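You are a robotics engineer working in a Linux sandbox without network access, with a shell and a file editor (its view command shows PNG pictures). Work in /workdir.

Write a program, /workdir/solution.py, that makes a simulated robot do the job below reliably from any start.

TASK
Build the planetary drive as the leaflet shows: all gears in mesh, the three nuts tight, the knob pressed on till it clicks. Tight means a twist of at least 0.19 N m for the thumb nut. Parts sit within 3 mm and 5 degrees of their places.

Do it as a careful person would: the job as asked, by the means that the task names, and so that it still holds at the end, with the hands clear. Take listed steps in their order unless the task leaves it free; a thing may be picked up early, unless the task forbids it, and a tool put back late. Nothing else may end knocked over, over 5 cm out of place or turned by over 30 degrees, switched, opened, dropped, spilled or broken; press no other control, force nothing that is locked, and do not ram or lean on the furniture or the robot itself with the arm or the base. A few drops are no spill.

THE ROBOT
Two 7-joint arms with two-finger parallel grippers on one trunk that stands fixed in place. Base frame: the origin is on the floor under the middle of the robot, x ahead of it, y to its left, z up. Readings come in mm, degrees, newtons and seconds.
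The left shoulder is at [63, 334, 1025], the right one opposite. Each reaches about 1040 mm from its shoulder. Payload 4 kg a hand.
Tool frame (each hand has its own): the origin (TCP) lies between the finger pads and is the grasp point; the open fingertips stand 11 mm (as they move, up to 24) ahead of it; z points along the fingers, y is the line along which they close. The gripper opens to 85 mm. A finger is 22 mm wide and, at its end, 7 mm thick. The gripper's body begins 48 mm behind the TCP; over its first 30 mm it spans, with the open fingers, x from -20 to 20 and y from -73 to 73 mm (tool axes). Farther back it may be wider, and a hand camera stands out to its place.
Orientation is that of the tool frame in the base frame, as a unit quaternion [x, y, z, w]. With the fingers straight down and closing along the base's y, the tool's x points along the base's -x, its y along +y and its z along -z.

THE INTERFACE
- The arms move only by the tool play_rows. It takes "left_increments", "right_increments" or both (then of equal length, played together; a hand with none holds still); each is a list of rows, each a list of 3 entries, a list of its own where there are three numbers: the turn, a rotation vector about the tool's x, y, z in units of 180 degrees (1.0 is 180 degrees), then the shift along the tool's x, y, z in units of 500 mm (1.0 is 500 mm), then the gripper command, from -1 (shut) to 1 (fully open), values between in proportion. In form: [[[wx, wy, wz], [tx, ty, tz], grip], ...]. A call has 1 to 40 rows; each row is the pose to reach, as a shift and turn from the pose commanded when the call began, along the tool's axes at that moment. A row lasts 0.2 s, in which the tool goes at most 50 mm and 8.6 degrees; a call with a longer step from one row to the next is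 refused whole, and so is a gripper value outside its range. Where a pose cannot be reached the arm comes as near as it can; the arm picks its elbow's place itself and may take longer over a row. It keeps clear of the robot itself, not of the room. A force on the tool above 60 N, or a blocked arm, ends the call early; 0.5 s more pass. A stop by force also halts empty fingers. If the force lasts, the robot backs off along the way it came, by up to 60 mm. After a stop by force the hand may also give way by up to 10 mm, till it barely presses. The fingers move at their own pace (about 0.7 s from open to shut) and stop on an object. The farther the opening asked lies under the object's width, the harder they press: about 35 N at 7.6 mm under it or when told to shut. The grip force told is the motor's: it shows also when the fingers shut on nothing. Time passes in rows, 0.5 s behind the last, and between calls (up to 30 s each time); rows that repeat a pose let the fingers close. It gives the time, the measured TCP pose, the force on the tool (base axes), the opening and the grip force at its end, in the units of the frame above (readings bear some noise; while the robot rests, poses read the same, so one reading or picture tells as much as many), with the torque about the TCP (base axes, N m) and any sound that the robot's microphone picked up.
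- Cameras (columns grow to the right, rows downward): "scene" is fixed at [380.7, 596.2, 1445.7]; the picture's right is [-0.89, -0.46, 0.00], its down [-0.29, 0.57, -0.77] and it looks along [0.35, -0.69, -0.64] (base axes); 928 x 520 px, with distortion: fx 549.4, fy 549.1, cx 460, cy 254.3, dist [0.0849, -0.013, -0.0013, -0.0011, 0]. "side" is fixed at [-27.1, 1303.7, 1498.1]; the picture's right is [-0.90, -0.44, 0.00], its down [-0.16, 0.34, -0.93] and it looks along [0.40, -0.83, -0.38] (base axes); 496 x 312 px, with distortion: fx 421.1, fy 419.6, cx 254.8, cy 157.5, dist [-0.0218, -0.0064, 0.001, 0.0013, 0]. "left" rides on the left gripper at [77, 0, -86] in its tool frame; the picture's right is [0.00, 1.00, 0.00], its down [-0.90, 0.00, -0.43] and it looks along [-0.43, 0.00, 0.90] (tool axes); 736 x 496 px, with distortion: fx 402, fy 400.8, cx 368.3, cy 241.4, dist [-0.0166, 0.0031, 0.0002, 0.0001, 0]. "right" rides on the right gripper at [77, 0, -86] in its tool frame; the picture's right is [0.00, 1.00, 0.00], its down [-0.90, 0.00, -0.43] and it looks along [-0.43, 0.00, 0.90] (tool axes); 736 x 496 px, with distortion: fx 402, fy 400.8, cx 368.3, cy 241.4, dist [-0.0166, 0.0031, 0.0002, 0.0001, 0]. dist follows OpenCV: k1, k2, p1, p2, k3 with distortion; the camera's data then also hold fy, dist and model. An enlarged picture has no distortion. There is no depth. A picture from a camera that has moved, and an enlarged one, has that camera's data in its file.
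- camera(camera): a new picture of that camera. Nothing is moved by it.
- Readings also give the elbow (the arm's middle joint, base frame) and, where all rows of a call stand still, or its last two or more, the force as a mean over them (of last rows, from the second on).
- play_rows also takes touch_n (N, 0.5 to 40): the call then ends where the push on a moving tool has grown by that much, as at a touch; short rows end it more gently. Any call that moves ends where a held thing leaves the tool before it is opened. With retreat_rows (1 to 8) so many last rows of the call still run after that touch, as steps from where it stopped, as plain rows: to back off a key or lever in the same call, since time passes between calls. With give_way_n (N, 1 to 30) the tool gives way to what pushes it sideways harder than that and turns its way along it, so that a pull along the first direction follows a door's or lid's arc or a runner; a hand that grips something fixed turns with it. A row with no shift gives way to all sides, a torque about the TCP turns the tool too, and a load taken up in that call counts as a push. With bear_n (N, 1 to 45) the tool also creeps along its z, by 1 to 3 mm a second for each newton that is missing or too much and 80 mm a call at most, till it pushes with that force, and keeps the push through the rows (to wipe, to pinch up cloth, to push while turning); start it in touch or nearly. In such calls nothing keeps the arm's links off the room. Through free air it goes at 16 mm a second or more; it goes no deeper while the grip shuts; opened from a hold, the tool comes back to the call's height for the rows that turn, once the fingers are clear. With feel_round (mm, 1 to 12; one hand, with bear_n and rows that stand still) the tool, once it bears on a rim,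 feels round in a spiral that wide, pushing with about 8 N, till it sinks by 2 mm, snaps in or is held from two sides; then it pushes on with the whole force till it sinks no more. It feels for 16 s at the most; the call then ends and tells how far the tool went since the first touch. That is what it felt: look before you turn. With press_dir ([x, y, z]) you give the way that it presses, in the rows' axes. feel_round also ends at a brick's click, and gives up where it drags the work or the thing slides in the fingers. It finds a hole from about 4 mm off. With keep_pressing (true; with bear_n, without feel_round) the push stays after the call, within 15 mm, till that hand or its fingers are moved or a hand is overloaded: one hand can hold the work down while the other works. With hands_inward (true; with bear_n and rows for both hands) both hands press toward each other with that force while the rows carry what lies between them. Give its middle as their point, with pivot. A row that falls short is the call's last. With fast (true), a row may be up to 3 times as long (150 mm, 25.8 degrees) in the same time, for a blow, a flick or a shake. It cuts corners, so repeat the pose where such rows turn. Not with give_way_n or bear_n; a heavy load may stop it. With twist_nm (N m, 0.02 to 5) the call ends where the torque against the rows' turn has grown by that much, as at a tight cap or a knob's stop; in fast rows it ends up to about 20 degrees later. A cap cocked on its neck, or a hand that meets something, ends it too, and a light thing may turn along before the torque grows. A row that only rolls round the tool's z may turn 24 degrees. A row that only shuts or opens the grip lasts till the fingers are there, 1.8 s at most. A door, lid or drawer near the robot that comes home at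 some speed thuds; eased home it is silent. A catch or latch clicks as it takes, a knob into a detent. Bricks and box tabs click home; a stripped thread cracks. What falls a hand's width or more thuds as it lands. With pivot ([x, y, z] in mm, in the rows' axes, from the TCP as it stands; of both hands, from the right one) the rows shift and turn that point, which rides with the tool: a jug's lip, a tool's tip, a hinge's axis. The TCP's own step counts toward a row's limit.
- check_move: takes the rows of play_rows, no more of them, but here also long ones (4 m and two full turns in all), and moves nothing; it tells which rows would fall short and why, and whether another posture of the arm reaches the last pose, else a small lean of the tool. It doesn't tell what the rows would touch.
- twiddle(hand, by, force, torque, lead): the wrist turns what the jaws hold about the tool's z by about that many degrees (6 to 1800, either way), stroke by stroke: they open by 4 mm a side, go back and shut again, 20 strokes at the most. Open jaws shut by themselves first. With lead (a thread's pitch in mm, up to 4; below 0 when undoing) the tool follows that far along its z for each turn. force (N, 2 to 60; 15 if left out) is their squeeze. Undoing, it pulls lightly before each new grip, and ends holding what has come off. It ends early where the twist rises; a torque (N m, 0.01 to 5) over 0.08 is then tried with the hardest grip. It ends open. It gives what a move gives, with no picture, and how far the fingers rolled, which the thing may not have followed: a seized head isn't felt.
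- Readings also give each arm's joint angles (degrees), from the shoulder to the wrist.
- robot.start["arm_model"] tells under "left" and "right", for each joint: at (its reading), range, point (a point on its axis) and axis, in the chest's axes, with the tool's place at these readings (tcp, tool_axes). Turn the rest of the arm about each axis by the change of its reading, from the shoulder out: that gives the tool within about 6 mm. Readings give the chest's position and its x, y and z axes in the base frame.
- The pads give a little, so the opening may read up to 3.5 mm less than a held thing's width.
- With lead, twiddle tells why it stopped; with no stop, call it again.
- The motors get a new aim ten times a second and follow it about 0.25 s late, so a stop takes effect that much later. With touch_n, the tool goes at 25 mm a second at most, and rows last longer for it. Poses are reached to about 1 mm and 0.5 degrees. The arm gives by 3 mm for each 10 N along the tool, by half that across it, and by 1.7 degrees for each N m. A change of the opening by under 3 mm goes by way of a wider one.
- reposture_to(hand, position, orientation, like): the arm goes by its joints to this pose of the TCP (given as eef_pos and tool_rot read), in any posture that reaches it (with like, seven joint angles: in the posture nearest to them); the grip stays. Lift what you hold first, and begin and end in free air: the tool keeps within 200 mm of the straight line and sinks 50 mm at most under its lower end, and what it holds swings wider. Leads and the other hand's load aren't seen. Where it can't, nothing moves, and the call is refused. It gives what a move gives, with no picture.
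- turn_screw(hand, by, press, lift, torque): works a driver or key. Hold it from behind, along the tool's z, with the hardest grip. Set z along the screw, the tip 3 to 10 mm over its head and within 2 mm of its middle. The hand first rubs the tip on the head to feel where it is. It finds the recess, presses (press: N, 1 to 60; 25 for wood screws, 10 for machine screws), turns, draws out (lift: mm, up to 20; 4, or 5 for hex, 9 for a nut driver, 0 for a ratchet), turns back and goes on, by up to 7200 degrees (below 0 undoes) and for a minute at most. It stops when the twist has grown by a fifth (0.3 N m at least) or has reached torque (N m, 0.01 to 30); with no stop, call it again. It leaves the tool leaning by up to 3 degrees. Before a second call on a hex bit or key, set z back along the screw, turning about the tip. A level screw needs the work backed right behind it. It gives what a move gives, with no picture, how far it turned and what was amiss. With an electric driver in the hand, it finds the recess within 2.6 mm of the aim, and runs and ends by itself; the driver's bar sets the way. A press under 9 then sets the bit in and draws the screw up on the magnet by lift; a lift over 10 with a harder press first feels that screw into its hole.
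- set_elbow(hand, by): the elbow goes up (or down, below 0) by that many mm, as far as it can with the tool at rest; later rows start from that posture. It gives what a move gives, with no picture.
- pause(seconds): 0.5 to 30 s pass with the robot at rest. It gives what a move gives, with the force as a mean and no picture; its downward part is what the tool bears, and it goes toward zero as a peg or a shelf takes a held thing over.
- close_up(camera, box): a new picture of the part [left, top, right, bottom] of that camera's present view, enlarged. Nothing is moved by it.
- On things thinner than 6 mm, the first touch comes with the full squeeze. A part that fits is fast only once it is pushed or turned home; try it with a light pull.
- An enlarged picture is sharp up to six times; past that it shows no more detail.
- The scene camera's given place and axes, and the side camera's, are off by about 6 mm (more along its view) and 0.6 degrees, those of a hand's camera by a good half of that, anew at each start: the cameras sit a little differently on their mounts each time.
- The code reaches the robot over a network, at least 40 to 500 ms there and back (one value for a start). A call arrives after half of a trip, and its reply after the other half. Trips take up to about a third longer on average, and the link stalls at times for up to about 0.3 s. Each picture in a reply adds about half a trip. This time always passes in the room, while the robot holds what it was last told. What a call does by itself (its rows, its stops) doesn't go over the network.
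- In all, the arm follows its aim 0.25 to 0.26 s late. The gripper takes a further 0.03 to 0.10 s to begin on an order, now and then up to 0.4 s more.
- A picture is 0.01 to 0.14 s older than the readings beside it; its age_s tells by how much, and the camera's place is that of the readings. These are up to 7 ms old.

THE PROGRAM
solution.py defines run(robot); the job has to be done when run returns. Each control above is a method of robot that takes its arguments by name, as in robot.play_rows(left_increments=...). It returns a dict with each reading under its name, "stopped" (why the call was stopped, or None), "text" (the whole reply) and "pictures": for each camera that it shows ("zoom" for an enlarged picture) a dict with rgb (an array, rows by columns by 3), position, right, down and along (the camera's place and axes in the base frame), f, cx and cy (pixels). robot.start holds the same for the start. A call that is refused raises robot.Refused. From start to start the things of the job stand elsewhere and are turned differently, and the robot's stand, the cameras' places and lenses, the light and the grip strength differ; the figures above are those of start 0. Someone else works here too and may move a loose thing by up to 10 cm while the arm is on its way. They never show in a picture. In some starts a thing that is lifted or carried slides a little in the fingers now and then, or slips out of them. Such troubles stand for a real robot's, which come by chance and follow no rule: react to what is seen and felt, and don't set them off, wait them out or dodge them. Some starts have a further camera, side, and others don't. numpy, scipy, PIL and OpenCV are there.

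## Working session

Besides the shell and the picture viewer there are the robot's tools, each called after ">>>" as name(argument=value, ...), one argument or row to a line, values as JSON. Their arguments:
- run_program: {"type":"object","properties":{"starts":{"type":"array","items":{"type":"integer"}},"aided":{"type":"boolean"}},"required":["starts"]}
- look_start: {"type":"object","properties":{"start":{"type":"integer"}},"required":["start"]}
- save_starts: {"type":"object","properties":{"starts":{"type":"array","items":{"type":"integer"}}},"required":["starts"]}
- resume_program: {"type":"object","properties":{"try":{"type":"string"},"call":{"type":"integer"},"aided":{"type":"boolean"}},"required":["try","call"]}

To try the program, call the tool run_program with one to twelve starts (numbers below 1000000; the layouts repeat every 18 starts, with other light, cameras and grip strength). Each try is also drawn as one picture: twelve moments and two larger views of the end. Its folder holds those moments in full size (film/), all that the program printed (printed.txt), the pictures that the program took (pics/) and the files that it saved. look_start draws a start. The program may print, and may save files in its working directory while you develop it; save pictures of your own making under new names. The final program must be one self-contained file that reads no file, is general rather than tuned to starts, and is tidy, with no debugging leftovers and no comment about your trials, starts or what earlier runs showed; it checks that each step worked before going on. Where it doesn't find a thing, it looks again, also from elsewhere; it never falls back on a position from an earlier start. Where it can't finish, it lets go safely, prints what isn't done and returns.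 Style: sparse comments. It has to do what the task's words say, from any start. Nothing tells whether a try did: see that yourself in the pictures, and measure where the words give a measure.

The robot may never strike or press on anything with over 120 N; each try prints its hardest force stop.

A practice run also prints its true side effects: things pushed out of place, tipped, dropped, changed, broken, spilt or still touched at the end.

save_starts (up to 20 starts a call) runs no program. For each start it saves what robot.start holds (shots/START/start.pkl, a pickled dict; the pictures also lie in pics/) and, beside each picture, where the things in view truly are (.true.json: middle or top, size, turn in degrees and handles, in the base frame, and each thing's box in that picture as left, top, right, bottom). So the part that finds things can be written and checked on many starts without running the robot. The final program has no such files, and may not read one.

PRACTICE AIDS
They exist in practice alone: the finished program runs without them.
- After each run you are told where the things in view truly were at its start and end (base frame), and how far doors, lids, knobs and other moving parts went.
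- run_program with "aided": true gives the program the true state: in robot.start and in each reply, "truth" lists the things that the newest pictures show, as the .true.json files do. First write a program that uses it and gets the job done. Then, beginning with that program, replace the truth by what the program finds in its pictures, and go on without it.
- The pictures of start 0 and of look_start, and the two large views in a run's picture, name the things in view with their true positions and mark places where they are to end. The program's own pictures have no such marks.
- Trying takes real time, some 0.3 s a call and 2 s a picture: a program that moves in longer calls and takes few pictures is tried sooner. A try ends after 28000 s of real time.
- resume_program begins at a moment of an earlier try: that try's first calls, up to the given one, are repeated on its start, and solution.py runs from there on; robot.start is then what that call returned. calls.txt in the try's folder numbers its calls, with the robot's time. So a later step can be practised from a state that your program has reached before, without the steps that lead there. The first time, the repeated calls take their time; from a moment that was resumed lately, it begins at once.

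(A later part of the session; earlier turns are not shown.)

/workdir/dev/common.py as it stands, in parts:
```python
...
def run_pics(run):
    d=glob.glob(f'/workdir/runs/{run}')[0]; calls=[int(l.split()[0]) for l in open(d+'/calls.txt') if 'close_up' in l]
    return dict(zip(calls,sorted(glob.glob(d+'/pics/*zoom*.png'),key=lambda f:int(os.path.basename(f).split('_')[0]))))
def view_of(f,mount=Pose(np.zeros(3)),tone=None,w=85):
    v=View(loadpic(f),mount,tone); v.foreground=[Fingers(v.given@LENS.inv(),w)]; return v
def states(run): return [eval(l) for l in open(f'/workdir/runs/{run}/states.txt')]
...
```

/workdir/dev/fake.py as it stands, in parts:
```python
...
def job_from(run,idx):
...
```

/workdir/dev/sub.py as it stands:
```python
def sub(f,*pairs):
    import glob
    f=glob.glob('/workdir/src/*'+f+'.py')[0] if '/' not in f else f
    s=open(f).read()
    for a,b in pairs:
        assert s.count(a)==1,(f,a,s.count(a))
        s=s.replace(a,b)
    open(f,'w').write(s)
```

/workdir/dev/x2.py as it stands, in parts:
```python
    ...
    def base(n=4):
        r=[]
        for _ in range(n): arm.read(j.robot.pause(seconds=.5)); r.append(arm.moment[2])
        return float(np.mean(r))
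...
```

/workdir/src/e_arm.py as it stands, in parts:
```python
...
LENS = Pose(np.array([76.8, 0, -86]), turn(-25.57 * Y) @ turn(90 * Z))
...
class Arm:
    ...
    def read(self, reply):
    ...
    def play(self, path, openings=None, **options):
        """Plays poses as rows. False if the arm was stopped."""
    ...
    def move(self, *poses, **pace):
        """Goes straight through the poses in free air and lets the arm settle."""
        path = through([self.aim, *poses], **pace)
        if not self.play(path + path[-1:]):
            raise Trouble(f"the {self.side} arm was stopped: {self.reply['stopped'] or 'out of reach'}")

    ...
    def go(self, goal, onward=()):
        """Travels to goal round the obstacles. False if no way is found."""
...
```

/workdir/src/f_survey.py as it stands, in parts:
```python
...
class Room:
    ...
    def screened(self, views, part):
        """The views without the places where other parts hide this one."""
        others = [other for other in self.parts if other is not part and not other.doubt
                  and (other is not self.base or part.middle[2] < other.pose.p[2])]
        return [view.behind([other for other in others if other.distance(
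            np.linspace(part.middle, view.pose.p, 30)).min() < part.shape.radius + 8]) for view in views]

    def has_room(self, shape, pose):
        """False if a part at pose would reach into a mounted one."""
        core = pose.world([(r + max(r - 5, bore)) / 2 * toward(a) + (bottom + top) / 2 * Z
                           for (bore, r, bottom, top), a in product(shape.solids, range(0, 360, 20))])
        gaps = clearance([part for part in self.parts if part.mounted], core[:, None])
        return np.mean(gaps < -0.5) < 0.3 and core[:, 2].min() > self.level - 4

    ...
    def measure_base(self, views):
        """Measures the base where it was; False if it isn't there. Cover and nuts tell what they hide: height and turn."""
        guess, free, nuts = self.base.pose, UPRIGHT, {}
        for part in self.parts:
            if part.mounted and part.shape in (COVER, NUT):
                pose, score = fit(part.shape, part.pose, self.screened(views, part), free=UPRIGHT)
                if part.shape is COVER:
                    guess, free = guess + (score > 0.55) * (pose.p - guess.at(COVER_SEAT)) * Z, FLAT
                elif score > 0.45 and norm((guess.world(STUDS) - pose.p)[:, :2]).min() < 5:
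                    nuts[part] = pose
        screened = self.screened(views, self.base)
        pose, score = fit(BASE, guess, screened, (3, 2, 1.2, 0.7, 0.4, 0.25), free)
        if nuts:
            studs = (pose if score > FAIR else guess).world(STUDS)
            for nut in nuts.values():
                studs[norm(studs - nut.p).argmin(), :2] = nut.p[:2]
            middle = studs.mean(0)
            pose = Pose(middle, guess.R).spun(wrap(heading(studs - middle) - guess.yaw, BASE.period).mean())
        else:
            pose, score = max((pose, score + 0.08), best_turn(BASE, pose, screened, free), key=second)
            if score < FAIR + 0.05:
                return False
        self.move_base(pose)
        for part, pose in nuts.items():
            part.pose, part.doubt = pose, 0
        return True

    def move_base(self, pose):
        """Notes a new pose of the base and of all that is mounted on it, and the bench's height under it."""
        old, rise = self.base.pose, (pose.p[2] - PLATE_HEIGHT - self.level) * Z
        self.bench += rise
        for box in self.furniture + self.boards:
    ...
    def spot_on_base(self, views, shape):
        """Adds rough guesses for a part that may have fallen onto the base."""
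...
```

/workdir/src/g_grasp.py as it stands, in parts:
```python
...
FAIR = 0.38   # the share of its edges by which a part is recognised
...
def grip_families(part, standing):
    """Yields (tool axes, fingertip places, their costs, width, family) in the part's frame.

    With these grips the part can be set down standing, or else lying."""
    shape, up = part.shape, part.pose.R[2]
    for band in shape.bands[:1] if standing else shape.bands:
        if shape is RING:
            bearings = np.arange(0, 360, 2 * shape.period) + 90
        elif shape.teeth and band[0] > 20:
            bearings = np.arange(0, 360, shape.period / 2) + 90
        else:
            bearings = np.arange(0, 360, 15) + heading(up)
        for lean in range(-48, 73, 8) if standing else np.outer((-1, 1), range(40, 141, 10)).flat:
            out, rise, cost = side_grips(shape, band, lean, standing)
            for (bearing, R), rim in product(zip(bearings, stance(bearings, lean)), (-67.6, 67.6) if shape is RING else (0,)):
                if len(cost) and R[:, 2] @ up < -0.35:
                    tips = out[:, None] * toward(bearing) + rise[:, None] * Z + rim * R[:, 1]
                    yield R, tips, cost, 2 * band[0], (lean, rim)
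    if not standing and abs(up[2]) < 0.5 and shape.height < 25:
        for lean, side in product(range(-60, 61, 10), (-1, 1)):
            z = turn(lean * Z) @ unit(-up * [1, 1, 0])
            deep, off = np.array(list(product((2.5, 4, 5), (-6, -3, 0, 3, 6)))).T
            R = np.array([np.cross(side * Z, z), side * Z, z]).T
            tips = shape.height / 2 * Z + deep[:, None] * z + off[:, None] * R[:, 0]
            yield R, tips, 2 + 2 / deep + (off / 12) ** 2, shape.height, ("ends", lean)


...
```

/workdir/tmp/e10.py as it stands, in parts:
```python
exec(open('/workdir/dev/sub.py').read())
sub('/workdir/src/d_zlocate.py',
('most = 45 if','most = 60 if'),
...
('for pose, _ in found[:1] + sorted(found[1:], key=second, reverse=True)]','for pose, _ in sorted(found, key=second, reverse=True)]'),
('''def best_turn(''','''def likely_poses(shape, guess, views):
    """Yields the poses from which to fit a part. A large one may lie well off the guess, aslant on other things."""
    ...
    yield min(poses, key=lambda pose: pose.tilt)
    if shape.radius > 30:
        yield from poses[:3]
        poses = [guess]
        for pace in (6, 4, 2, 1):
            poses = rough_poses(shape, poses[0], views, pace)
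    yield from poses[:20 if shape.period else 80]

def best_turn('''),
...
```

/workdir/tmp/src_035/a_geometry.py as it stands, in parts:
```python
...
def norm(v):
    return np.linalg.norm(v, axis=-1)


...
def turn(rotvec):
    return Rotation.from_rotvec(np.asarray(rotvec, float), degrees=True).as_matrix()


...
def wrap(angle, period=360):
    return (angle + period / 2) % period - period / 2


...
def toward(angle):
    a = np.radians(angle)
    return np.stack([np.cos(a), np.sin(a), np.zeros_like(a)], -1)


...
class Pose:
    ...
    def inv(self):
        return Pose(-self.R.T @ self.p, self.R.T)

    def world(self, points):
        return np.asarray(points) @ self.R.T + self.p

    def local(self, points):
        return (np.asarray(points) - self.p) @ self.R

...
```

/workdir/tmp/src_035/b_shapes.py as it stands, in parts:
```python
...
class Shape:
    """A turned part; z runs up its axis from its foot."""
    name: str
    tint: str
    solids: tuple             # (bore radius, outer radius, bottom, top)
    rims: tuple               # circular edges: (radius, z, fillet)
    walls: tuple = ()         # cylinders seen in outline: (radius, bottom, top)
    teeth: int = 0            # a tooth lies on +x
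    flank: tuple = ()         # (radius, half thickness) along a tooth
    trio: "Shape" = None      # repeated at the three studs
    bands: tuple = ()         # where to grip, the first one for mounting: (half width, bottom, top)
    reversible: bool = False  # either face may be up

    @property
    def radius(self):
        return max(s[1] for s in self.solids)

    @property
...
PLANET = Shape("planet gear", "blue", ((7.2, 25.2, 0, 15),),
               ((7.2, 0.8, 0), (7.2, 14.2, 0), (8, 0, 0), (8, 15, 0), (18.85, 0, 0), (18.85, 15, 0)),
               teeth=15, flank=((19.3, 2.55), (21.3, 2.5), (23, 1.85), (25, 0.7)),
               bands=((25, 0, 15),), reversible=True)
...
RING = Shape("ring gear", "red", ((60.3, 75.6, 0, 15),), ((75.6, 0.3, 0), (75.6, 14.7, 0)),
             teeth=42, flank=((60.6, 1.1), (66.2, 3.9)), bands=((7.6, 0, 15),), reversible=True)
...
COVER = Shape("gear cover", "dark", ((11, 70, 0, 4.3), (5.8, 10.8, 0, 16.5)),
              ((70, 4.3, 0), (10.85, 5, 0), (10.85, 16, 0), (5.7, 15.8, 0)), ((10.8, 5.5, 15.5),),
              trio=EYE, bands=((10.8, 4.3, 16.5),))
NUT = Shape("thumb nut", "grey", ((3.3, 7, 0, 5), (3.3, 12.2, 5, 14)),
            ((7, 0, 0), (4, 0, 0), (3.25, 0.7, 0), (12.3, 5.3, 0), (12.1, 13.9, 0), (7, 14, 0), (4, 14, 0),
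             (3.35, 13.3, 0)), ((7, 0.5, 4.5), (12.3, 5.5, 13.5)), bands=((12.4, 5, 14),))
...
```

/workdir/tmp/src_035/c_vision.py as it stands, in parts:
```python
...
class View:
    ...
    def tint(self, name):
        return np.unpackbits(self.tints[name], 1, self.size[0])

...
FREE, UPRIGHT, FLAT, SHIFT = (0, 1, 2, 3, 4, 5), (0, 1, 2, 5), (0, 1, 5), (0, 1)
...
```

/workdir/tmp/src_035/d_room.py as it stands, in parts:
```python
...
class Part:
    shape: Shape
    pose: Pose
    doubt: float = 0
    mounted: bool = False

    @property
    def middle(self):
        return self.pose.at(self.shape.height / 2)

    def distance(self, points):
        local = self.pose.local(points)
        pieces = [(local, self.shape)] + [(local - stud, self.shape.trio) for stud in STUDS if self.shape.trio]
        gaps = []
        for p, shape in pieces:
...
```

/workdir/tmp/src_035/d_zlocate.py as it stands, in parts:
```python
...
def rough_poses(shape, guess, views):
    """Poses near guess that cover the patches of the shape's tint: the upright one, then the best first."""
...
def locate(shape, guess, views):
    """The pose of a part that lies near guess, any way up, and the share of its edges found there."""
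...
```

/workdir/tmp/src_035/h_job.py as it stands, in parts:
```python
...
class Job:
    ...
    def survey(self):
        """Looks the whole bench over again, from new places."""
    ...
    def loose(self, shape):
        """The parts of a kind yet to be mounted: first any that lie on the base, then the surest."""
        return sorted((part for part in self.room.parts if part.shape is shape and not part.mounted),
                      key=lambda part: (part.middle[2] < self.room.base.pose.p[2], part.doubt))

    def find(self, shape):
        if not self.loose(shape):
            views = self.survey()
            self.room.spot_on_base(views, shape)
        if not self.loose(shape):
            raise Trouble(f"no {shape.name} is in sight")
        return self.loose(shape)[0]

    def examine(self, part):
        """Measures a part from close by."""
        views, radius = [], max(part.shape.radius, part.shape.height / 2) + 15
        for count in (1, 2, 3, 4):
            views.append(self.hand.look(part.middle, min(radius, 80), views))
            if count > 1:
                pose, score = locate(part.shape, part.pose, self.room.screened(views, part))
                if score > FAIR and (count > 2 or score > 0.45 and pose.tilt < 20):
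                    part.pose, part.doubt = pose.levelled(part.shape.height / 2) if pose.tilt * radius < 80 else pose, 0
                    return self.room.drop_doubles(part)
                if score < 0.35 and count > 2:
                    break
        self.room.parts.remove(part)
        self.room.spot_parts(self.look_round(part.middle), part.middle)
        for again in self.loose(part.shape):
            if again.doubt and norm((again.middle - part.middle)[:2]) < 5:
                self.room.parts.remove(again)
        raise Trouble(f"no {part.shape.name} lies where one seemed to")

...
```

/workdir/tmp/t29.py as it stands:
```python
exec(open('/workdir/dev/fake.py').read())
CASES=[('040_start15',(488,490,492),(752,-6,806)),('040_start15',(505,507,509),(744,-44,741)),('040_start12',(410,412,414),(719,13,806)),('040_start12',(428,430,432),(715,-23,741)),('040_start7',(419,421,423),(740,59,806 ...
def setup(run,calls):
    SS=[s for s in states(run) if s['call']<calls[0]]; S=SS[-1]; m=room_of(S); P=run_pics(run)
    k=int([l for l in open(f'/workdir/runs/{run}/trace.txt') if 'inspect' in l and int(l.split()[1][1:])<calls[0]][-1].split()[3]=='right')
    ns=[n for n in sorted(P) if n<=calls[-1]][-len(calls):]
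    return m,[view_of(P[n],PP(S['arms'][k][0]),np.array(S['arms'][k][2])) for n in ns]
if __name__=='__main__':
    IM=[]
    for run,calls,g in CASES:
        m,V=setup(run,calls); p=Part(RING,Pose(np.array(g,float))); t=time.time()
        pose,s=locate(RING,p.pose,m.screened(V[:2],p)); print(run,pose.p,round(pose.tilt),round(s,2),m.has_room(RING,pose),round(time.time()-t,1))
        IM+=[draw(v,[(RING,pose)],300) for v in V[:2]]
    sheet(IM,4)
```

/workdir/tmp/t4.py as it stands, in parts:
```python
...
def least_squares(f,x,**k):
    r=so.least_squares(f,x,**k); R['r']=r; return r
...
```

```bash
cd /workdir && cat > tmp/e11.py <<'EOF'
exec(open('/workdir/dev/sub.py').read())
sub('/workdir/src/d_zlocate.py',
('''def likely_poses(''','''def ring_poses(guess, views):
    """Poses of the ring gear that lie in the way of the rays to the red pixels, the best first."""
    eyes, rays = [], []
    for view in views:
        pixels = np.argwhere(view.tint(RING.tint))[:, ::-1]
        if len(pixels) < 1000:
            return []
        rays.append(view.rays(pixels[::len(pixels) // 200]))
        eyes.append(np.tile(view.pose.p, (len(rays[-1]), 1)))
    eyes, rays = (np.vstack(a)[:, None] for a in (eyes, rays))
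    hoop = 69 * toward(np.arange(0, 360, 4)) + RING.height / 2 * Z

    def posed(x):
        return Pose(guess.p + x[:3], turn([*x[3:], 0]))

    results = [least_squares(lambda x: norm(np.cross(posed(x).world(hoop) - eyes, rays)).min(1),
                             np.r_[1, 1, 1, 35 * toward(bearing)[:2]], loss="cauchy", f_scale=10, max_nfev=30)
               for bearing in range(0, 360, 60)]
    return [posed(result.x) for result in sorted(results, key=lambda result: result.cost)]


def likely_poses('''),
('''    if shape.radius > 30:
        yield from poses[:3]
        poses = [guess]
        for pace in (6, 4, 2, 1):
            poses = rough_poses(shape, poses[0], views, pace)
''','''    if shape is RING:
        yield from ring_poses(guess, views)
    if shape is COVER:
        poses = rough_poses(shape, rough_poses(shape, guess, views, 3)[0], views)
'''),
('poses[:20 if shape.period else 80]','poses[:20 if shape.teeth else 80]'))
EOF
python3 tmp/e11.py; python3 tmp/t29.py
```

```text
040_start15 [745.77 -28.65 799.43] 51 0.75 True 4.0
040_start15 [745.69 -28.67 799.53] 50 0.78 True 2.9
040_start12 [714.94  -8.66 800.44] 51 0.68 True 3.7
040_start12 [716.52  -4.69 794.22] 45 0.74 True 3.1
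040_start7 [738.18  49.77 784.99] 28 0.79 True 0.6
040_start7 [738.8  51.1 788.3] 31 0.52 True 7.2
```

```bash
cd /workdir && cat > tmp/e12.py <<'EOF'
exec(open('/workdir/dev/sub.py').read())
sub('/workdir/src/d_room.py',('''    mounted: bool = False
''','''    mounted: bool = False
    visits: int = 0
'''))
sub('job',
('''first any that lie on the base, then the surest."""''','''first any on the base, then the surest, last the troublesome."""'''),
('key=lambda part: (part.middle[2] <','key=lambda part: (part.visits // 3, part.middle[2] <'),
('''        if not self.loose(shape):
            views = self.survey()
            self.room.spot_on_base(views, shape)
''','''        if all(part.visits >= 6 for part in self.loose(shape)):
            self.room.spot_on_base(self.survey(), shape)
'''),
('''        return self.loose(shape)[0]
''','''        part = self.loose(shape)[0]
        part.visits += 1
        return part
'''),
('''                if score > FAIR and (count > 2 or score > 0.45 and pose.tilt < 20):''','''                score *= self.room.has_room(part.shape, pose)
                if score > (0.48 if radius > 50 else FAIR) and (count > 2 or score > 0.45 and pose.tilt < 20):'''),
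('''                if score < 0.35 and count > 2:
                    break
''','''                if score > 0.55:
                    part.pose = pose
                elif score < 0.35 and count > 2:
                    break
'''))
sub('survey',('''            part.pose, part.doubt = pose, 0
        return True
''','''            part.pose, part.doubt = pose, 0
        for part in self.parts:
            if part.mounted and part.shape is PLANET and free is UPRIGHT:
                pose, score = best_turn(PLANET, part.pose, self.screened(views, part), FLAT)
                part.pose = pose if score > 0.55 else part.pose
        return True
'''))
EOF
python3 tmp/e12.py; cat > tmp/t30.py <<'EOF'
__name__='x'; exec(open('/workdir/tmp/t29.py').read())
for run,sh,calls,g in [('040_start8',NUT,(582,584),(735,-111,820)),('040_start13',NUT,(510,512),(754,-148,820)),('040_start13',NUT,(544,546),(730,-120,820)),('040_start7',NUT,(729,731),(728,-61,820)),('040_start7',NUT,(733,735),(694,-55,820)),('040_start7',NUT,(767,769),(733,-58,811)),('040_start12',NUT,(606,608),(691,-105,820))]:
    m,V=setup(run,calls); p=Part(sh,Pose(np.array(g,float))); pose,s=locate(sh,p.pose,m.screened(V,p)); print(run,m.base.pose.local(pose.p),round(pose.tilt),round(s,2),m.has_room(sh,pose))
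for run in ('035_start250','035_start263','040_start12'):
    for S in states(run):
        if S['done'] in (6,7,8) and len(S['seated'])==S['done'] and S['hand'] is not None:
            m,V=setup(run,(S['call']+1,S['call'])); G=[p for p in m.parts if p.mounted and p.shape is PLANET]; old=[p.pose for p in G]; m.measure_base(V)
            print([(round(wrap(p.pose.yaw-o.yaw,24),1).item(),round(norm(p.pose.p-o.p),1).item()) for p,o in zip(G,old)],end=' ')
    print()
run='040_start10'; j=job_from(run,-1); a=j.arms[0]; P=run_pics(run); R=(view_of(P[max(P)]).given@LENS.inv()).R; g=Pose(np.array([599.4,445.7,859.6]),R)
a.width=33; print(a.go(g+20*Z,[g])); a.move(g); print(a.q)
for h in range(10,70,10): print(h,a.play([g+h*Z]),a.q.round())
EOF
python3 tmp/t30.py
```

```text
Traceback (most recent call last):
  File "/workdir/tmp/t30.py", line 1, in <module>
    __name__='x'; exec(open('/workdir/tmp/t29.py').read())
                  ~~~~^^^^^^^^^^^^^^^^^^^^^^^^^^^^^^^^^^^^
  File "<string>", line 1, in <module>
  File "<string>", line 1, in <module>
  File "<string>", line 2, in <module>
  File "<string>", line 112, in <module>
AttributeError: 'NoneType' object has no attribute '__dict__'. Did you mean: '__dir__'?
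```

```bash
cd /workdir && sed -i 's/    trio: "Shape" = None      # repeated at the three studs/    trio: object = None       # a shape that is repeated at the three studs/' src/b_shapes.py && python3 tmp/t30.py
```

```text
040_start8 [-4.13 -0.24 12.7 ] 19 0.65 False
040_start13 [ 24.07 -33.88  35.33] 180 0.61 True
040_start13 [-2.5   1.59 11.75] 12 0.53 False
040_start7 [ 2.52  1.88 12.65] 13 0.81 False
040_start7 [-35.72  -0.91  21.57] 1 0.7 True
040_start7 [ 3.36 -0.25 13.53] 12 0.86 False
040_start12 [-21.83 -51.36  22.01] 1 0.69 True
[(-0.1, 0.1), (0.1, 0.1), (-0.0, 0.0)] [(-1.1, 0.8), (-0.8, 0.6), (-1.8, 0.5)] [(-8.4, 1.5), (3.8, 1.2), (6.2, 1.3)] 
[(0.0, 0.0), (-0.1, 0.0), (0.0, 0.0)] [(-0.1, 0.2), (0.0, 0.1), (-1.1, 0.5)] [(-0.1, 2.3), (2.0, 0.9), (-1.4, 0.5)] 
[(-0.1, 0.0), (-0.1, 0.1), (0.0, 0.0)] [(-0.0, 1.2), (0.7, 0.4), (-0.1, 0.2)] [(1.8, 0.8), (3.2, 1.2), (2.5, 2.1)] 
True
[-29.45  53.81 -24.6   63.08   7.23  77.19 128.16]
10 True [-29.  53. -25.  62.   7.  78. 128.]
20 True [-29.  53. -25.  62.   7.  80. 128.]
30 True [-29.  52. -25.  61.   7.  81. 128.]
40 True [-29.  51. -25.  60.   7.  82. 128.]
50 True [-29.  51. -25.  59.   6.  84. 128.]
60 True [-29.  50. -25.  58.   6.  85. 128.]
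```

```bash
cd /workdir && tail -5 runs/040_start10/calls.txt; grep -B9 "inserted True \[ 1.36" runs/040_start10/trace.txt | cut -c1-140; grep -B2 -A1 OOR runs/03[135]*/trace.txt runs/040*/trace.txt -h | cut -c1-120 | head -50; python3 -c "
import cv2; im=cv2.imread('/workdir/runs/040_start10/film.png'); cv2.imwrite('/workdir/tmp/a.png',im[600:])"
```

```text
1104 2245.8 s play_rows
1105 2248.1 s play_rows
1106 2250.1 s play_rows
1107 2251.9 s play_rows
1108 2252.9 s play_rows
2233 c1098   load [0.02 0.02 0.03] [ 0.04  0.51 -0.05] [0.83, 0.85] 0.85 25.6
2235 c1100   load [ 5.95  0.11 -9.11] [  1.46 -28.72   0.9 ] [0.48, 0.61] 0.7 25.6
2239 c1101   offer [597.97 445.43 850.47]
2240 c1102      {'touch_n': 3} STOP [600.2 447.4 861.6] [ 0.1 -0.4  0.6] 25.6
2243 c1103      {'touch_n': 9} STOP [599.8 446.8 859.7] [ 0.5 -0.6  1. ] 25.6
2246 c1104   * play_rows snap None OOR
2246 c1104      {'bear_n': 3}  [599.4 445.7 859.7] [7.9 2.3 2.6] 25.6
2248 c1105      {'touch_n': 9} STOP [599.6 445.8 859.5] [ 3.1  0.7 -0.3] 25.6
2250 c1106      {'touch_n': 7} STOP [599.4 445.7 859.6] [3.7 1.5 1.6] 25.6
2250 c1106   inserted True [ 1.36  0.76 10.43]
227 c96      {'touch_n': 4} STOP [ 763.3 -106.6  854.8] [-0.7 -0.2  1.6] 14.0
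229 c97      {'touch_n': 4} STOP [ 762.9 -106.2  853.6] [-1.1  0.5 -0.3] 14.0
232 c98   * play_rows None None OOR
232 c98      {'bear_n': 3}  [ 763.4 -107.3  850.4] [2.3 1.2 0. ] 14.0
--
36 c15    elbow left 18 [ 4. 16. -8.] [ -26.   39.  -49.  124.  139.   34. -126.] [ -23.   37.  -45.  124.  140.   33. -
60 c22 calib left 9 [-1.34 -2.88 -0.66] [-0.09  0.09  5.05]
104 c42   * play_rows None None OOR
104 c42 !! move the right arm was stopped: out of reach
--
1198 c504      {'twist_nm': np.float64(0.26837158755969936)} STOP [ 760.8 -100.2  847.5] [-0.6 -0.8 -0.1] 24.8 [-0.1, -0
1201 c505   stroke True 45 0.3 [0.03] 0.3
1203 c506   * play_rows None None OOR
1212 c511   inspect right [-0.14 -0.51 -0.1 ] 0.12 0.82 0.77
--
1365 c651      {'twist_nm': np.float64(0.2472726171288592)} STOP [706.4 -70.  846.2] [-2.5  0.8 -0.4] 24.9 [0.09, 0.03, 
1367 c652   stroke True 45 0.3 [0.05] 0.0
1368 c653   * play_rows None None OOR
1375 c658   inspect right [ 0.15 -0.09 -0.03] -0.06 0.81 0.71
--
2240 c1102      {'touch_n': 3} STOP [600.2 447.4 861.6] [ 0.1 -0.4  0.6] 25.6
2243 c1103      {'touch_n': 9} STOP [599.8 446.8 859.7] [ 0.5 -0.6  1. ] 25.6
2246 c1104   * play_rows snap None OOR
2246 c1104      {'bear_n': 3}  [599.4 445.7 859.7] [7.9 2.3 2.6] 25.6
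--
2250 c1106      {'touch_n': 7} STOP [599.4 445.7 859.6] [3.7 1.5 1.6] 25.6
2250 c1106   inserted True [ 1.36  0.76 10.43]
2253 c1108   * play_rows None None OOR
2253 c1108 END 70
```

View /workdir/tmp/a.png

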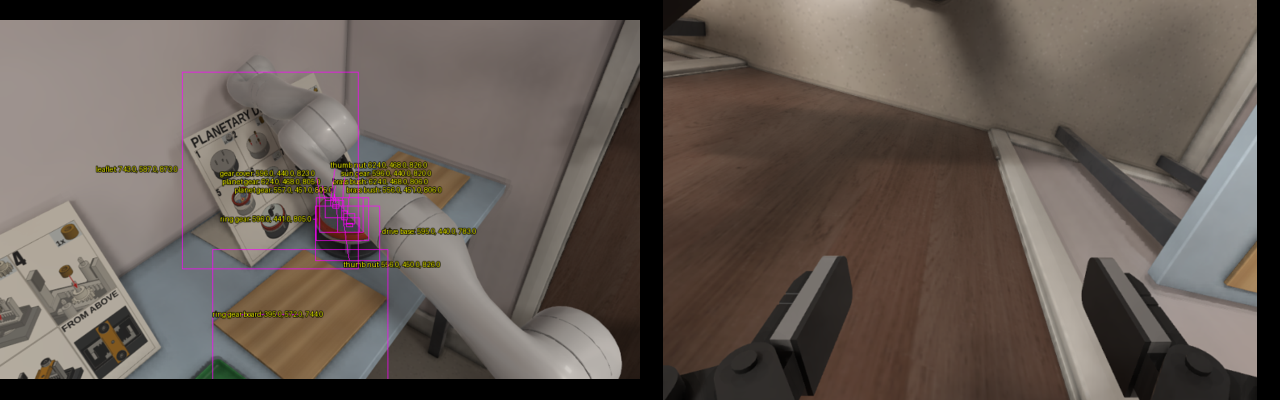

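```bash
cd /workdir && wc -l src/*.py && cat src/e_arm.py
```

```text
   109 src/a_geometry.py
   121 src/b_shapes.py
   212 src/c_vision.py
   132 src/d_room.py
    98 src/d_zlocate.py
   362 src/e_arm.py
   323 src/f_survey.py
   274 src/g_grasp.py
   447 src/h_job.py
  2078 total
# ---------------------------------------------------------------- an arm

LENS = Pose(np.array([76.8, 0, -86]), turn(-25.57 * Y) @ turn(90 * Z))
UPPER_ARM, FOREARM, HAND = 421, 314.4, 309.5
SWIVELS = np.array([-50., -30, -12, 5, 20, 35, 52, 70])
ROW_SHIFT, ROW_TURN = 40, 7.5
OPEN = 85


def stance(bearing, lean):
    """Tool axes with the camera's side at bearing and the fingers leant from straight down toward that side."""
    bearing, lean = np.broadcast_arrays(bearing, lean)
    return turn(bearing[..., None] * Z) @ turn(-lean[..., None] * Y) @ turn(180 * X)


def line(start, end, shift=ROW_SHIFT, spin=ROW_TURN):
    """Evenly spaced poses from start (left out) to end."""
    way = rotvec(end.R @ start.R.T)
    n = int(max(norm(end.p - start.p) / shift, norm(way) / spin)) + 1
    return [Pose(start.p + t * (end.p - start.p), turn(t * way) @ start.R) for t in np.arange(1, n + 1) / n]


def through(poses, **pace):
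    return [pose for a, b in zip(poses, poses[1:]) for pose in line(a, b, **pace)]


def spread(balls, p, R):
    """The balls' centres for a stack of tool poses."""
    return p[:, None] + balls[:, :3] @ R.transpose(0, 2, 1)


class Arm:
    def __init__(self, robot, side, room):
        self.robot, self.side, self.room = robot, side, room
        model = robot.start["arm_model"][side]
        chest = Pose(np.array(robot.start["chest position"]), np.array(robot.start["chest axes"]).T)
        self.rest, self.limits = np.array(model["at"]), np.array(model["range"]).T
        self.points, self.axes = chest.world(model["point"]), unit(model["axis"]) @ chest.R.T
        self.tool = chest @ Pose(np.array(model["tcp"]), np.array(model["tool_axes"]).T)
        self.shoulder = np.r_[self.points[0, :2], self.points[1, 2]]
        self.upright, _, axes = self.chain(np.zeros(7))
        self.signs = np.sign(axes.sum(1))
        self.other = self.load = self.hold = self.first_hold = self.load_width = self.tone = None
        self.mount, self.offsets, self.opening, self.parked, self.heard = Pose(np.zeros(3)), [], OPEN, False, ""
        self.read(robot.start)
        self.first_view = self.develop(robot.start["pictures"][side])
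        self.aim, self.sureness = self.tcp, 3

    # ------------ kinematics

    def chain(self, q):
        """The tool's pose and the joints' points and axes at joint angles q."""
        frame, points, axes = Pose(np.zeros(3)), [], []
        for point, axis, R in zip(self.points, self.axes, turn(self.axes * (q - self.rest)[:, None])):
            points.append(frame.world(point))
            axes.append(frame.R @ axis)
            frame = frame @ Pose(point - R @ point, R)
        return frame @ self.tool, np.array(points), np.array(axes)

    def solve(self, q, goal):
        """The joint angles for goal that the least motion from q leads to, or None."""
        for _ in range(8):
            tool, points, axes = self.chain(q)
            error = np.r_[(goal.p - tool.p) / 1000, np.radians(rotvec(goal.R @ tool.R.T))]
            if norm(error) < 5e-4:
                return q if (q > self.limits[0] + 4).all() and (q < self.limits[1] - 3).all() else None
            J = np.c_[np.cross(axes, tool.p - points) / 1000, axes].T
            q = q + np.degrees(J.T @ np.linalg.solve(J @ J.T + 1e-5 * np.eye(6), error))
        return None

    def follow(self, q, path):
        """The joint angles along a path of rows, or None where the arm could not follow it."""
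        track = [q]
        for pose in path:
            q = self.solve(q, pose)
            if q is None or abs(q - track[-1]).max() > 20:
                return None
            track.append(q)
        return track

    def strain(self, q):
        """How near a posture is to a joint's end or a singularity."""
        spare = np.minimum(q - self.limits[0], self.limits[1] - q)
        return ((np.maximum(1 - spare / [30, 20, 30, 22, 40, 15, 40], 0) ** 2).sum(-1) * 4
                + np.maximum(1 - abs(q[..., 5]) / 28, 0) ** 2 * 5 + np.maximum(1 - abs(q[..., 1]) / 15, 0) * 2
                + np.where(spare.min(-1) < 6, np.inf, 0))

    def postures(self, p, R):
        """Rough joint angles for a stack of tool poses and each place of the elbow, and what each costs."""
        wrist = (p - HAND * R[:, :, 2])[:, None]
        span, along = norm(wrist - self.shoulder)[..., None], unit(wrist - self.shoulder)
        out = np.clip((UPPER_ARM ** 2 - FOREARM ** 2 + span ** 2) / (2 * span), 0, UPPER_ARM)
        up = unit(Z - along * along[..., 2:])
        swivel = np.radians(SWIVELS)[:, None]
        elbow = self.shoulder + out * along + np.sqrt(UPPER_ARM ** 2 - out ** 2) * (
            up * np.cos(swivel) + np.cross(up, along) * np.sin(swivel))
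        frame, q = np.tile(np.eye(3), elbow.shape[:2] + (1, 1)), []
        for link in (elbow - self.shoulder, wrist - elbow, R[:, None, :, 2], (R @ self.upright.R[0])[:, None]):
            v = (link[..., None, :] @ frame)[..., 0, :]
            q += [heading(v), angle_between(v, Z)]
            bend = Rotation.from_euler("ZY", np.stack(q[-2:], -1).reshape(-1, 2), degrees=True)
            frame = frame @ bend.as_matrix().reshape(frame.shape)
        q = np.stack(q[:7], -1) * self.signs
        q = np.concatenate([q, wrap(q * [1, 1, 1, 1, 1, -1, 1] + [0, 0, 0, 0, 180, 0, 180])], 1)
        gap = clearance(self.room.fixtures, np.stack([elbow, (elbow + wrist) / 2], 2), np.array([70, 55]))
        cost = np.where(gap < 15, np.inf, np.maximum(1 - gap / 70, 0)) + ((SWIVELS - 18) / 55) ** 2
        return q, self.strain(q) + np.c_[cost, cost + 1]

    def effort(self, p, R, opening, obstacles, margin):
        """What each of a stack of tool poses costs; infinite where it is out of reach or in something."""
        cost = self.postures(p, R)[1].min(1)
        able = np.isfinite(cost)
        if able.any():
            balls = hand_balls(opening)
            gap = clearance(obstacles, spread(balls, p[able], R[able]), balls[:, 3])
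            cost[able] += np.where(gap < margin, np.inf, np.exp((margin - gap) / (1 + margin)))
        return cost

    def links(self, points, drift=0):
        """Balls that cover the upper arm and forearm, with the elbow swung aside by drift."""
        shoulder, elbow, wrist = points[[1, 3, 5]]
        elbow = elbow + drift * unit(np.cross(wrist - shoulder, elbow - shoulder))
        centres = np.vstack([np.linspace(shoulder, elbow, 6)[2:], np.linspace(elbow, wrist, 5)[1:]])
        return Balls(centres, np.array([58, 58, 62, 70, 60, 54, 54, 60]))

    def body(self):
        limb = self.links(self.chain(self.q)[1])
        hand = self.tcp.world([[0, 0, -230], [15, 0, -130], [0, 0, -35]])
        return Balls(np.vstack([limb.centres, hand]), np.r_[limb.radii, 55, 85, 75] + 25)

    def obstacles(self, *ignored):
        parts = [part for part in self.room.parts if part is not self.load and part not in ignored]
        return self.room.fixtures + parts + [self.other.body()] * self.other.parked

    def gaps(self, track, obstacles):
        """The arm's clearance at each posture of a track."""
        balls = hand_balls(self.width)
        if self.load:
            balls = np.vstack([balls, np.pad(self.hold.world(np.vstack(self.load.shape.hulls)), ((0, 0), (0, 1)))])
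        tools, joints, _ = zip(*map(self.chain, track))
        limbs = [self.links(points) for points in joints]
        hands = np.array([tool.world(balls[:, :3]) for tool in tools])
        return np.minimum(clearance(obstacles, hands, balls[:, 3]),
                          clearance(obstacles, np.array([limb.centres for limb in limbs]), limbs[0].radii))

    # ------------ readings and pictures

    def read(self, reply):
        self.reply = reply
        self.reading = np.array(reply[self.side + "_eef_pos"])
        offset = np.mean(self.offsets, 0) if self.offsets else 0
        self.tcp = Pose(self.reading + offset, Rotation.from_quat(reply[self.side + "_tool_rot"]).as_matrix())
        self.q = np.array(reply[self.side + "_joint angles"])
        self.width = reply[self.side + "_gripper_width"]
        self.force, self.moment = (np.array(reply[self.side + name]) for name in ("_wrist_force", "_moment"))
        self.heard += str(reply.get("heard", ""))
        if self.load:
            self.load.pose = self.tcp @ self.hold

    def develop(self, picture):
        """Makes a view of a hand picture; its camera's place tells the tool's pose best."""
        view = View(picture, self.mount, self.tone)
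        self.tcp = view.given @ LENS.inv()
        self.offsets.append(self.tcp.p - self.reading)
        view.foreground = [Fingers(self.tcp, self.width)]
        return view

    def picture(self):
        return self.develop(self.robot.camera(camera=self.side)["pictures"][self.side])

    def close_up(self, point, radius):
        lens = self.first_view
        point = lens.pose.world((self.tcp @ LENS @ self.mount).local(point))
        reply = self.robot.close_up(camera=self.side, box=lens.box(point, radius))
        return self.develop(reply["pictures"]["zoom"])

    # ------------ motion

    def arrived(self, aim, stopped):
        """Keeps track of the commanded pose, from which rows count; the arm rests a little off it."""
        lag = self.tcp.p - aim.p
        free = norm(self.force) < 2
        self.sureness = 1 if stopped or free and norm(lag) > 3 else min(self.sureness + free, 8)
        self.aim = Pose(aim.p + lag * (stopped or free) / self.sureness, self.tcp.R)

    def play(self, path, openings=None, **options):
        """Plays poses as rows. False if the arm was stopped."""
        openings = [self.opening] * len(path) if openings is None else list(openings)
        for i in range(0, len(path), 40):
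            steps = [self.aim.inv() @ pose for pose in path[i:i + 40]]
            rows = [[(rotvec(step.R) / 180).tolist(), (step.p / 500).tolist(), float(np.clip(w / 42.5 - 1, -1, 1))]
                    for step, w in zip(steps, openings[i:])]
            self.read(self.robot.play_rows(**{self.side + "_increments": rows}, **options))
            stopped = bool(self.reply["stopped"]) or "out of reach" in self.reply["text"]
            self.opening = openings[i + len(rows) - 1]
            self.arrived(self.aim @ steps[-1], stopped or "bear_n" in options)
            if stopped:
                return False
        return True

    def move(self, *poses, **pace):
        """Goes straight through the poses in free air and lets the arm settle."""
        path = through([self.aim, *poses], **pace)
        if not self.play(path + path[-1:]):
            raise Trouble(f"the {self.side} arm was stopped: {self.reply['stopped'] or 'out of reach'}")

    def grip(self, *openings):
        self.play([self.aim] * len(openings), openings)

    def reposture(self, q):
        """Goes to joint angles q in short legs; on a long one the robot might take a way round of its own."""
        for posture in np.linspace(self.q, q, int(abs(q - self.q).max() / 45) + 2)[1:]:
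            goal = self.chain(posture)[0]
            self.read(self.robot.reposture_to(hand=self.side, position=(goal.p - np.mean(self.offsets, 0)).tolist(),
                                              orientation=Rotation.from_matrix(goal.R).as_quat().tolist(),
                                              like=posture.tolist()))
            self.arrived(goal, True)
            if self.reply["stopped"]:
                raise Trouble(f"the {self.side} arm was stopped: {self.reply['stopped']}")

    def routes(self, goal, onward):
        """Ways to goal that keep clear and leave a posture fit for the onward poses: (poses, posture, poses)."""
        obstacles = self.obstacles() + [self.other.body()] * (not self.other.parked)
        sequel = through([goal, *onward])

        def clear(track, margin):
            if track is None:
                return False
            gaps = self.gaps(track, obstacles)
            ramp = 2. * np.arange(len(gaps))
            return (gaps >= np.minimum(margin, np.minimum(gaps[0] + ramp, gaps[-1] + ramp[::-1]) - 4)).all()

        def safe_from_drift(track):
            """In rows the robot places the elbow itself, the farther from the forecast the longer they go on."""
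            limbs = [self.links(self.chain(q)[1], side * min(7 * i, 130)) for i, q in enumerate(track) for side in (-1, 1)]
            gaps = clearance(self.room.fixtures, np.array([limb.centres for limb in limbs]), limbs[0].radii - 15)
            return gaps.min() > min(gaps[0] - 10, 0)

        def fit_for_sequel(q):
            track = self.follow(q, sequel)
            limbs = [self.links(self.chain(q)[1]) for q in track or ()]
            return bool(limbs) and all(clearance(obstacles, limb.centres, limb.radii) > 8 for limb in limbs)

        rough, costs = (a[0] for a in self.postures(goal.p[None], goal.R[None]))
        top, bench = max(self.tcp.p[2], goal.p[2]), self.room.bench
        detours = [[]] + [[pose + (top + rise - pose.p[2]) * Z for pose in (self.tcp, goal)]
                          for rise in (0, 25, 60, 120)]
        detours += [[pose + min(180 - bench.local(pose.p)[0], 0) * bench.R[:, 0] for pose in detour]
                    for detour in detours[1::2]]   # round the front of the leaflet
        for detour in detours:
            track = self.follow(self.q, through([self.tcp, *detour, goal], shift=15, spin=5))
            steady = track and min(abs(q[5]) for q in track) > 14 and self.strain(track[-1]) < costs.min() + 1.5
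            if steady and clear(track, 12) and safe_from_drift(track) and fit_for_sequel(track[-1]):
                yield [*detour, goal], None, []
        costs = costs + abs(rough - self.q).max(1) / 150
        ends = [self.solve(rough[i], goal) for i in np.argsort(costs)[:8] if np.isfinite(costs[i])]
        ends = [q for q in ends if q is not None and fit_for_sequel(q)]
        detours += [[pose + (top + rise - pose.p[2]) * Z + back * unit((self.room.open_air - pose.p) * [1, 1, 0])
                     for pose in (self.tcp, goal)] for rise, back in ((60, 70), (120, 150))]
        for end, detour in product(ends, detours):
            out = self.follow(self.q, through([self.tcp, *detour[:1]], shift=15))
            back = self.follow(end, through([goal, *detour[1:]], shift=15))
            if out and back:
                middle = np.linspace(out[-1], back[-1], int(abs(back[-1] - out[-1]).max() / 2) + 2)
                if clear(out + list(middle) + back[::-1], 20):
                    yield detour[:1], back[-1], [goal] * len(detour[1:])

    def go(self, goal, onward=()):
        """Travels to goal round the obstacles. False if no way is found."""
        for before, posture, after in self.routes(goal, onward):
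            self.parked = False
            if before:
                self.move(*before)
            if posture is not None:
                try:
                    self.reposture(posture)
                except self.robot.Refused:
                    continue
            if after:
                self.move(*after)
            return True
        return False

    def viewpoints(self, point, distances, sideways=(-24, -12, 0, 12, 24)):
        """Tool poses from which the camera sees point, with their costs and the camera's places."""
        turns, leans, across, distance = np.array(list(product(
            range(-180, 180, 30), (-15, 0, 12, 25, 38, 50), sideways, distances)), float).T
        R = stance(heading(point - self.shoulder) + turns, leans)
        sight = unit(np.c_[np.tan(np.radians(across)), np.full(len(R), -0.12), np.ones(len(R))]) @ LENS.R.T
        eyes = point - distance[:, None] * (R @ sight[..., None])[..., 0]
        p = eyes - R @ LENS.p
        obstacles = self.obstacles()
        cost = self.effort(p, R, OPEN, obstacles, 15)
        q, costs = self.postures(p, R)
        able = np.isfinite(cost)
        cost[able] += (costs + abs(q - self.q).max(-1) / 60).min(1)[able] - costs.min(1)[able]
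        lines = point + unit(eyes - point)[:, None] * np.arange(40, 160, 12)[:, None]
        blocked = clearance([o for o in obstacles if o.distance(point) > 5], lines) < 10
        return p, R, cost + 5 * blocked + (distance / distances[0] - 1) * 2, eyes

    def go_to_best(self, p, R, cost, why):
        for i in np.argsort(cost)[:12]:
            if np.isfinite(cost[i]) and self.go(Pose(p[i], R[i])):
                if self.opening < OPEN and not self.load:
                    self.grip(OPEN)
                return
        raise Trouble(f"the {self.side} arm finds no way to {why}")

    def look(self, point, radius, earlier=(), slant=20):
        """A close view of point, from another side than the earlier views."""
        near = max(175, 2.4 * radius)
        p, R, cost, eyes = self.viewpoints(point, (near, 1.3 * near, 1.7 * near))
        cost += ((angle_between(eyes - point, Z) - slant) / 18) ** 2
        for view in earlier:
            cost += (np.maximum(42 - angle_between(eyes - point, view.pose.p - point), 0) / 8) ** 2
        self.go_to_best(p, R, cost, "a viewpoint")
        return self.close_up(point, radius)

    def overlook(self, point):
        """A wide view of point from high above."""
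        p, R, cost, eyes = self.viewpoints(point, (420, 350), sideways=(-12, 0, 12))
        cost += (420 - norm(eyes - point)) / 50 + (angle_between(eyes - point, Z) / 15) ** 2
        self.go_to_best(p, R, cost, "a viewpoint")
        view = self.picture()
        view.foreground += [copy(self.load)] if self.load else []
        return view

    def calibrate(self, point):
        """Finds how the camera sits on its mount, from views of point with the hand turned many ways."""
        views, used = [], []
        for _ in range(9):
            p, R, cost, eyes = self.viewpoints(point, (300, 380), sideways=(-15, 0, 15))
            cost = cost / 2 + (np.maximum(angle_between(eyes - point, Z) - 30, 0) / 12) ** 2
            for other in used:
                cost += 4 * np.exp(-(norm(rotvec(R @ other.T)) / 50) ** 2)
                cost += 2 * np.exp(-(angle_between(R[:, :, 2], other[:, 2]) / 25) ** 2)
            self.go_to_best(p, R, cost, "a viewpoint")
            views.append(self.picture())
            used.append(self.tcp.R)
            if len(views) >= 6:
                self.mount, doubt = solve_mount(views)
                if doubt < 0.25:
                    break
        cells = grid(self.room.bench, (0, 0), (self.room.depth, WORK_WIDTH), 8)
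        self.tone = bench_colour(np.vstack([sample(view.chroma(), view.project(cells))[view.sees(cells)] for view in views]))
        for view in views:
            view.pose, view.tone = view.given @ self.mount, self.tone
        return views

    def park(self):
        """Draws the hand back beside its shoulder, out of the other arm's way."""
        if self.parked:
            return
        bearings, reach, turns = np.array(list(product(range(-60, 150, 15), (330, 400), range(-180, 180, 30))), float).T
        p = self.shoulder + reach[:, None] * toward(bearings) + (self.room.level + 270 - self.shoulder[2]) * Z
        R = stance(bearings + turns, 0)
        outward = self.room.bench.R[:, 1] * (1 if self.side == "left" else -1)
        cost = self.effort(p, R, OPEN, self.obstacles(), 25) + norm(rotvec(R @ self.tcp.R.T)) / 120
        self.go_to_best(p, R, cost + abs((p - self.shoulder) @ outward - 170) / 60, "its resting place")
        self.parked = True
```

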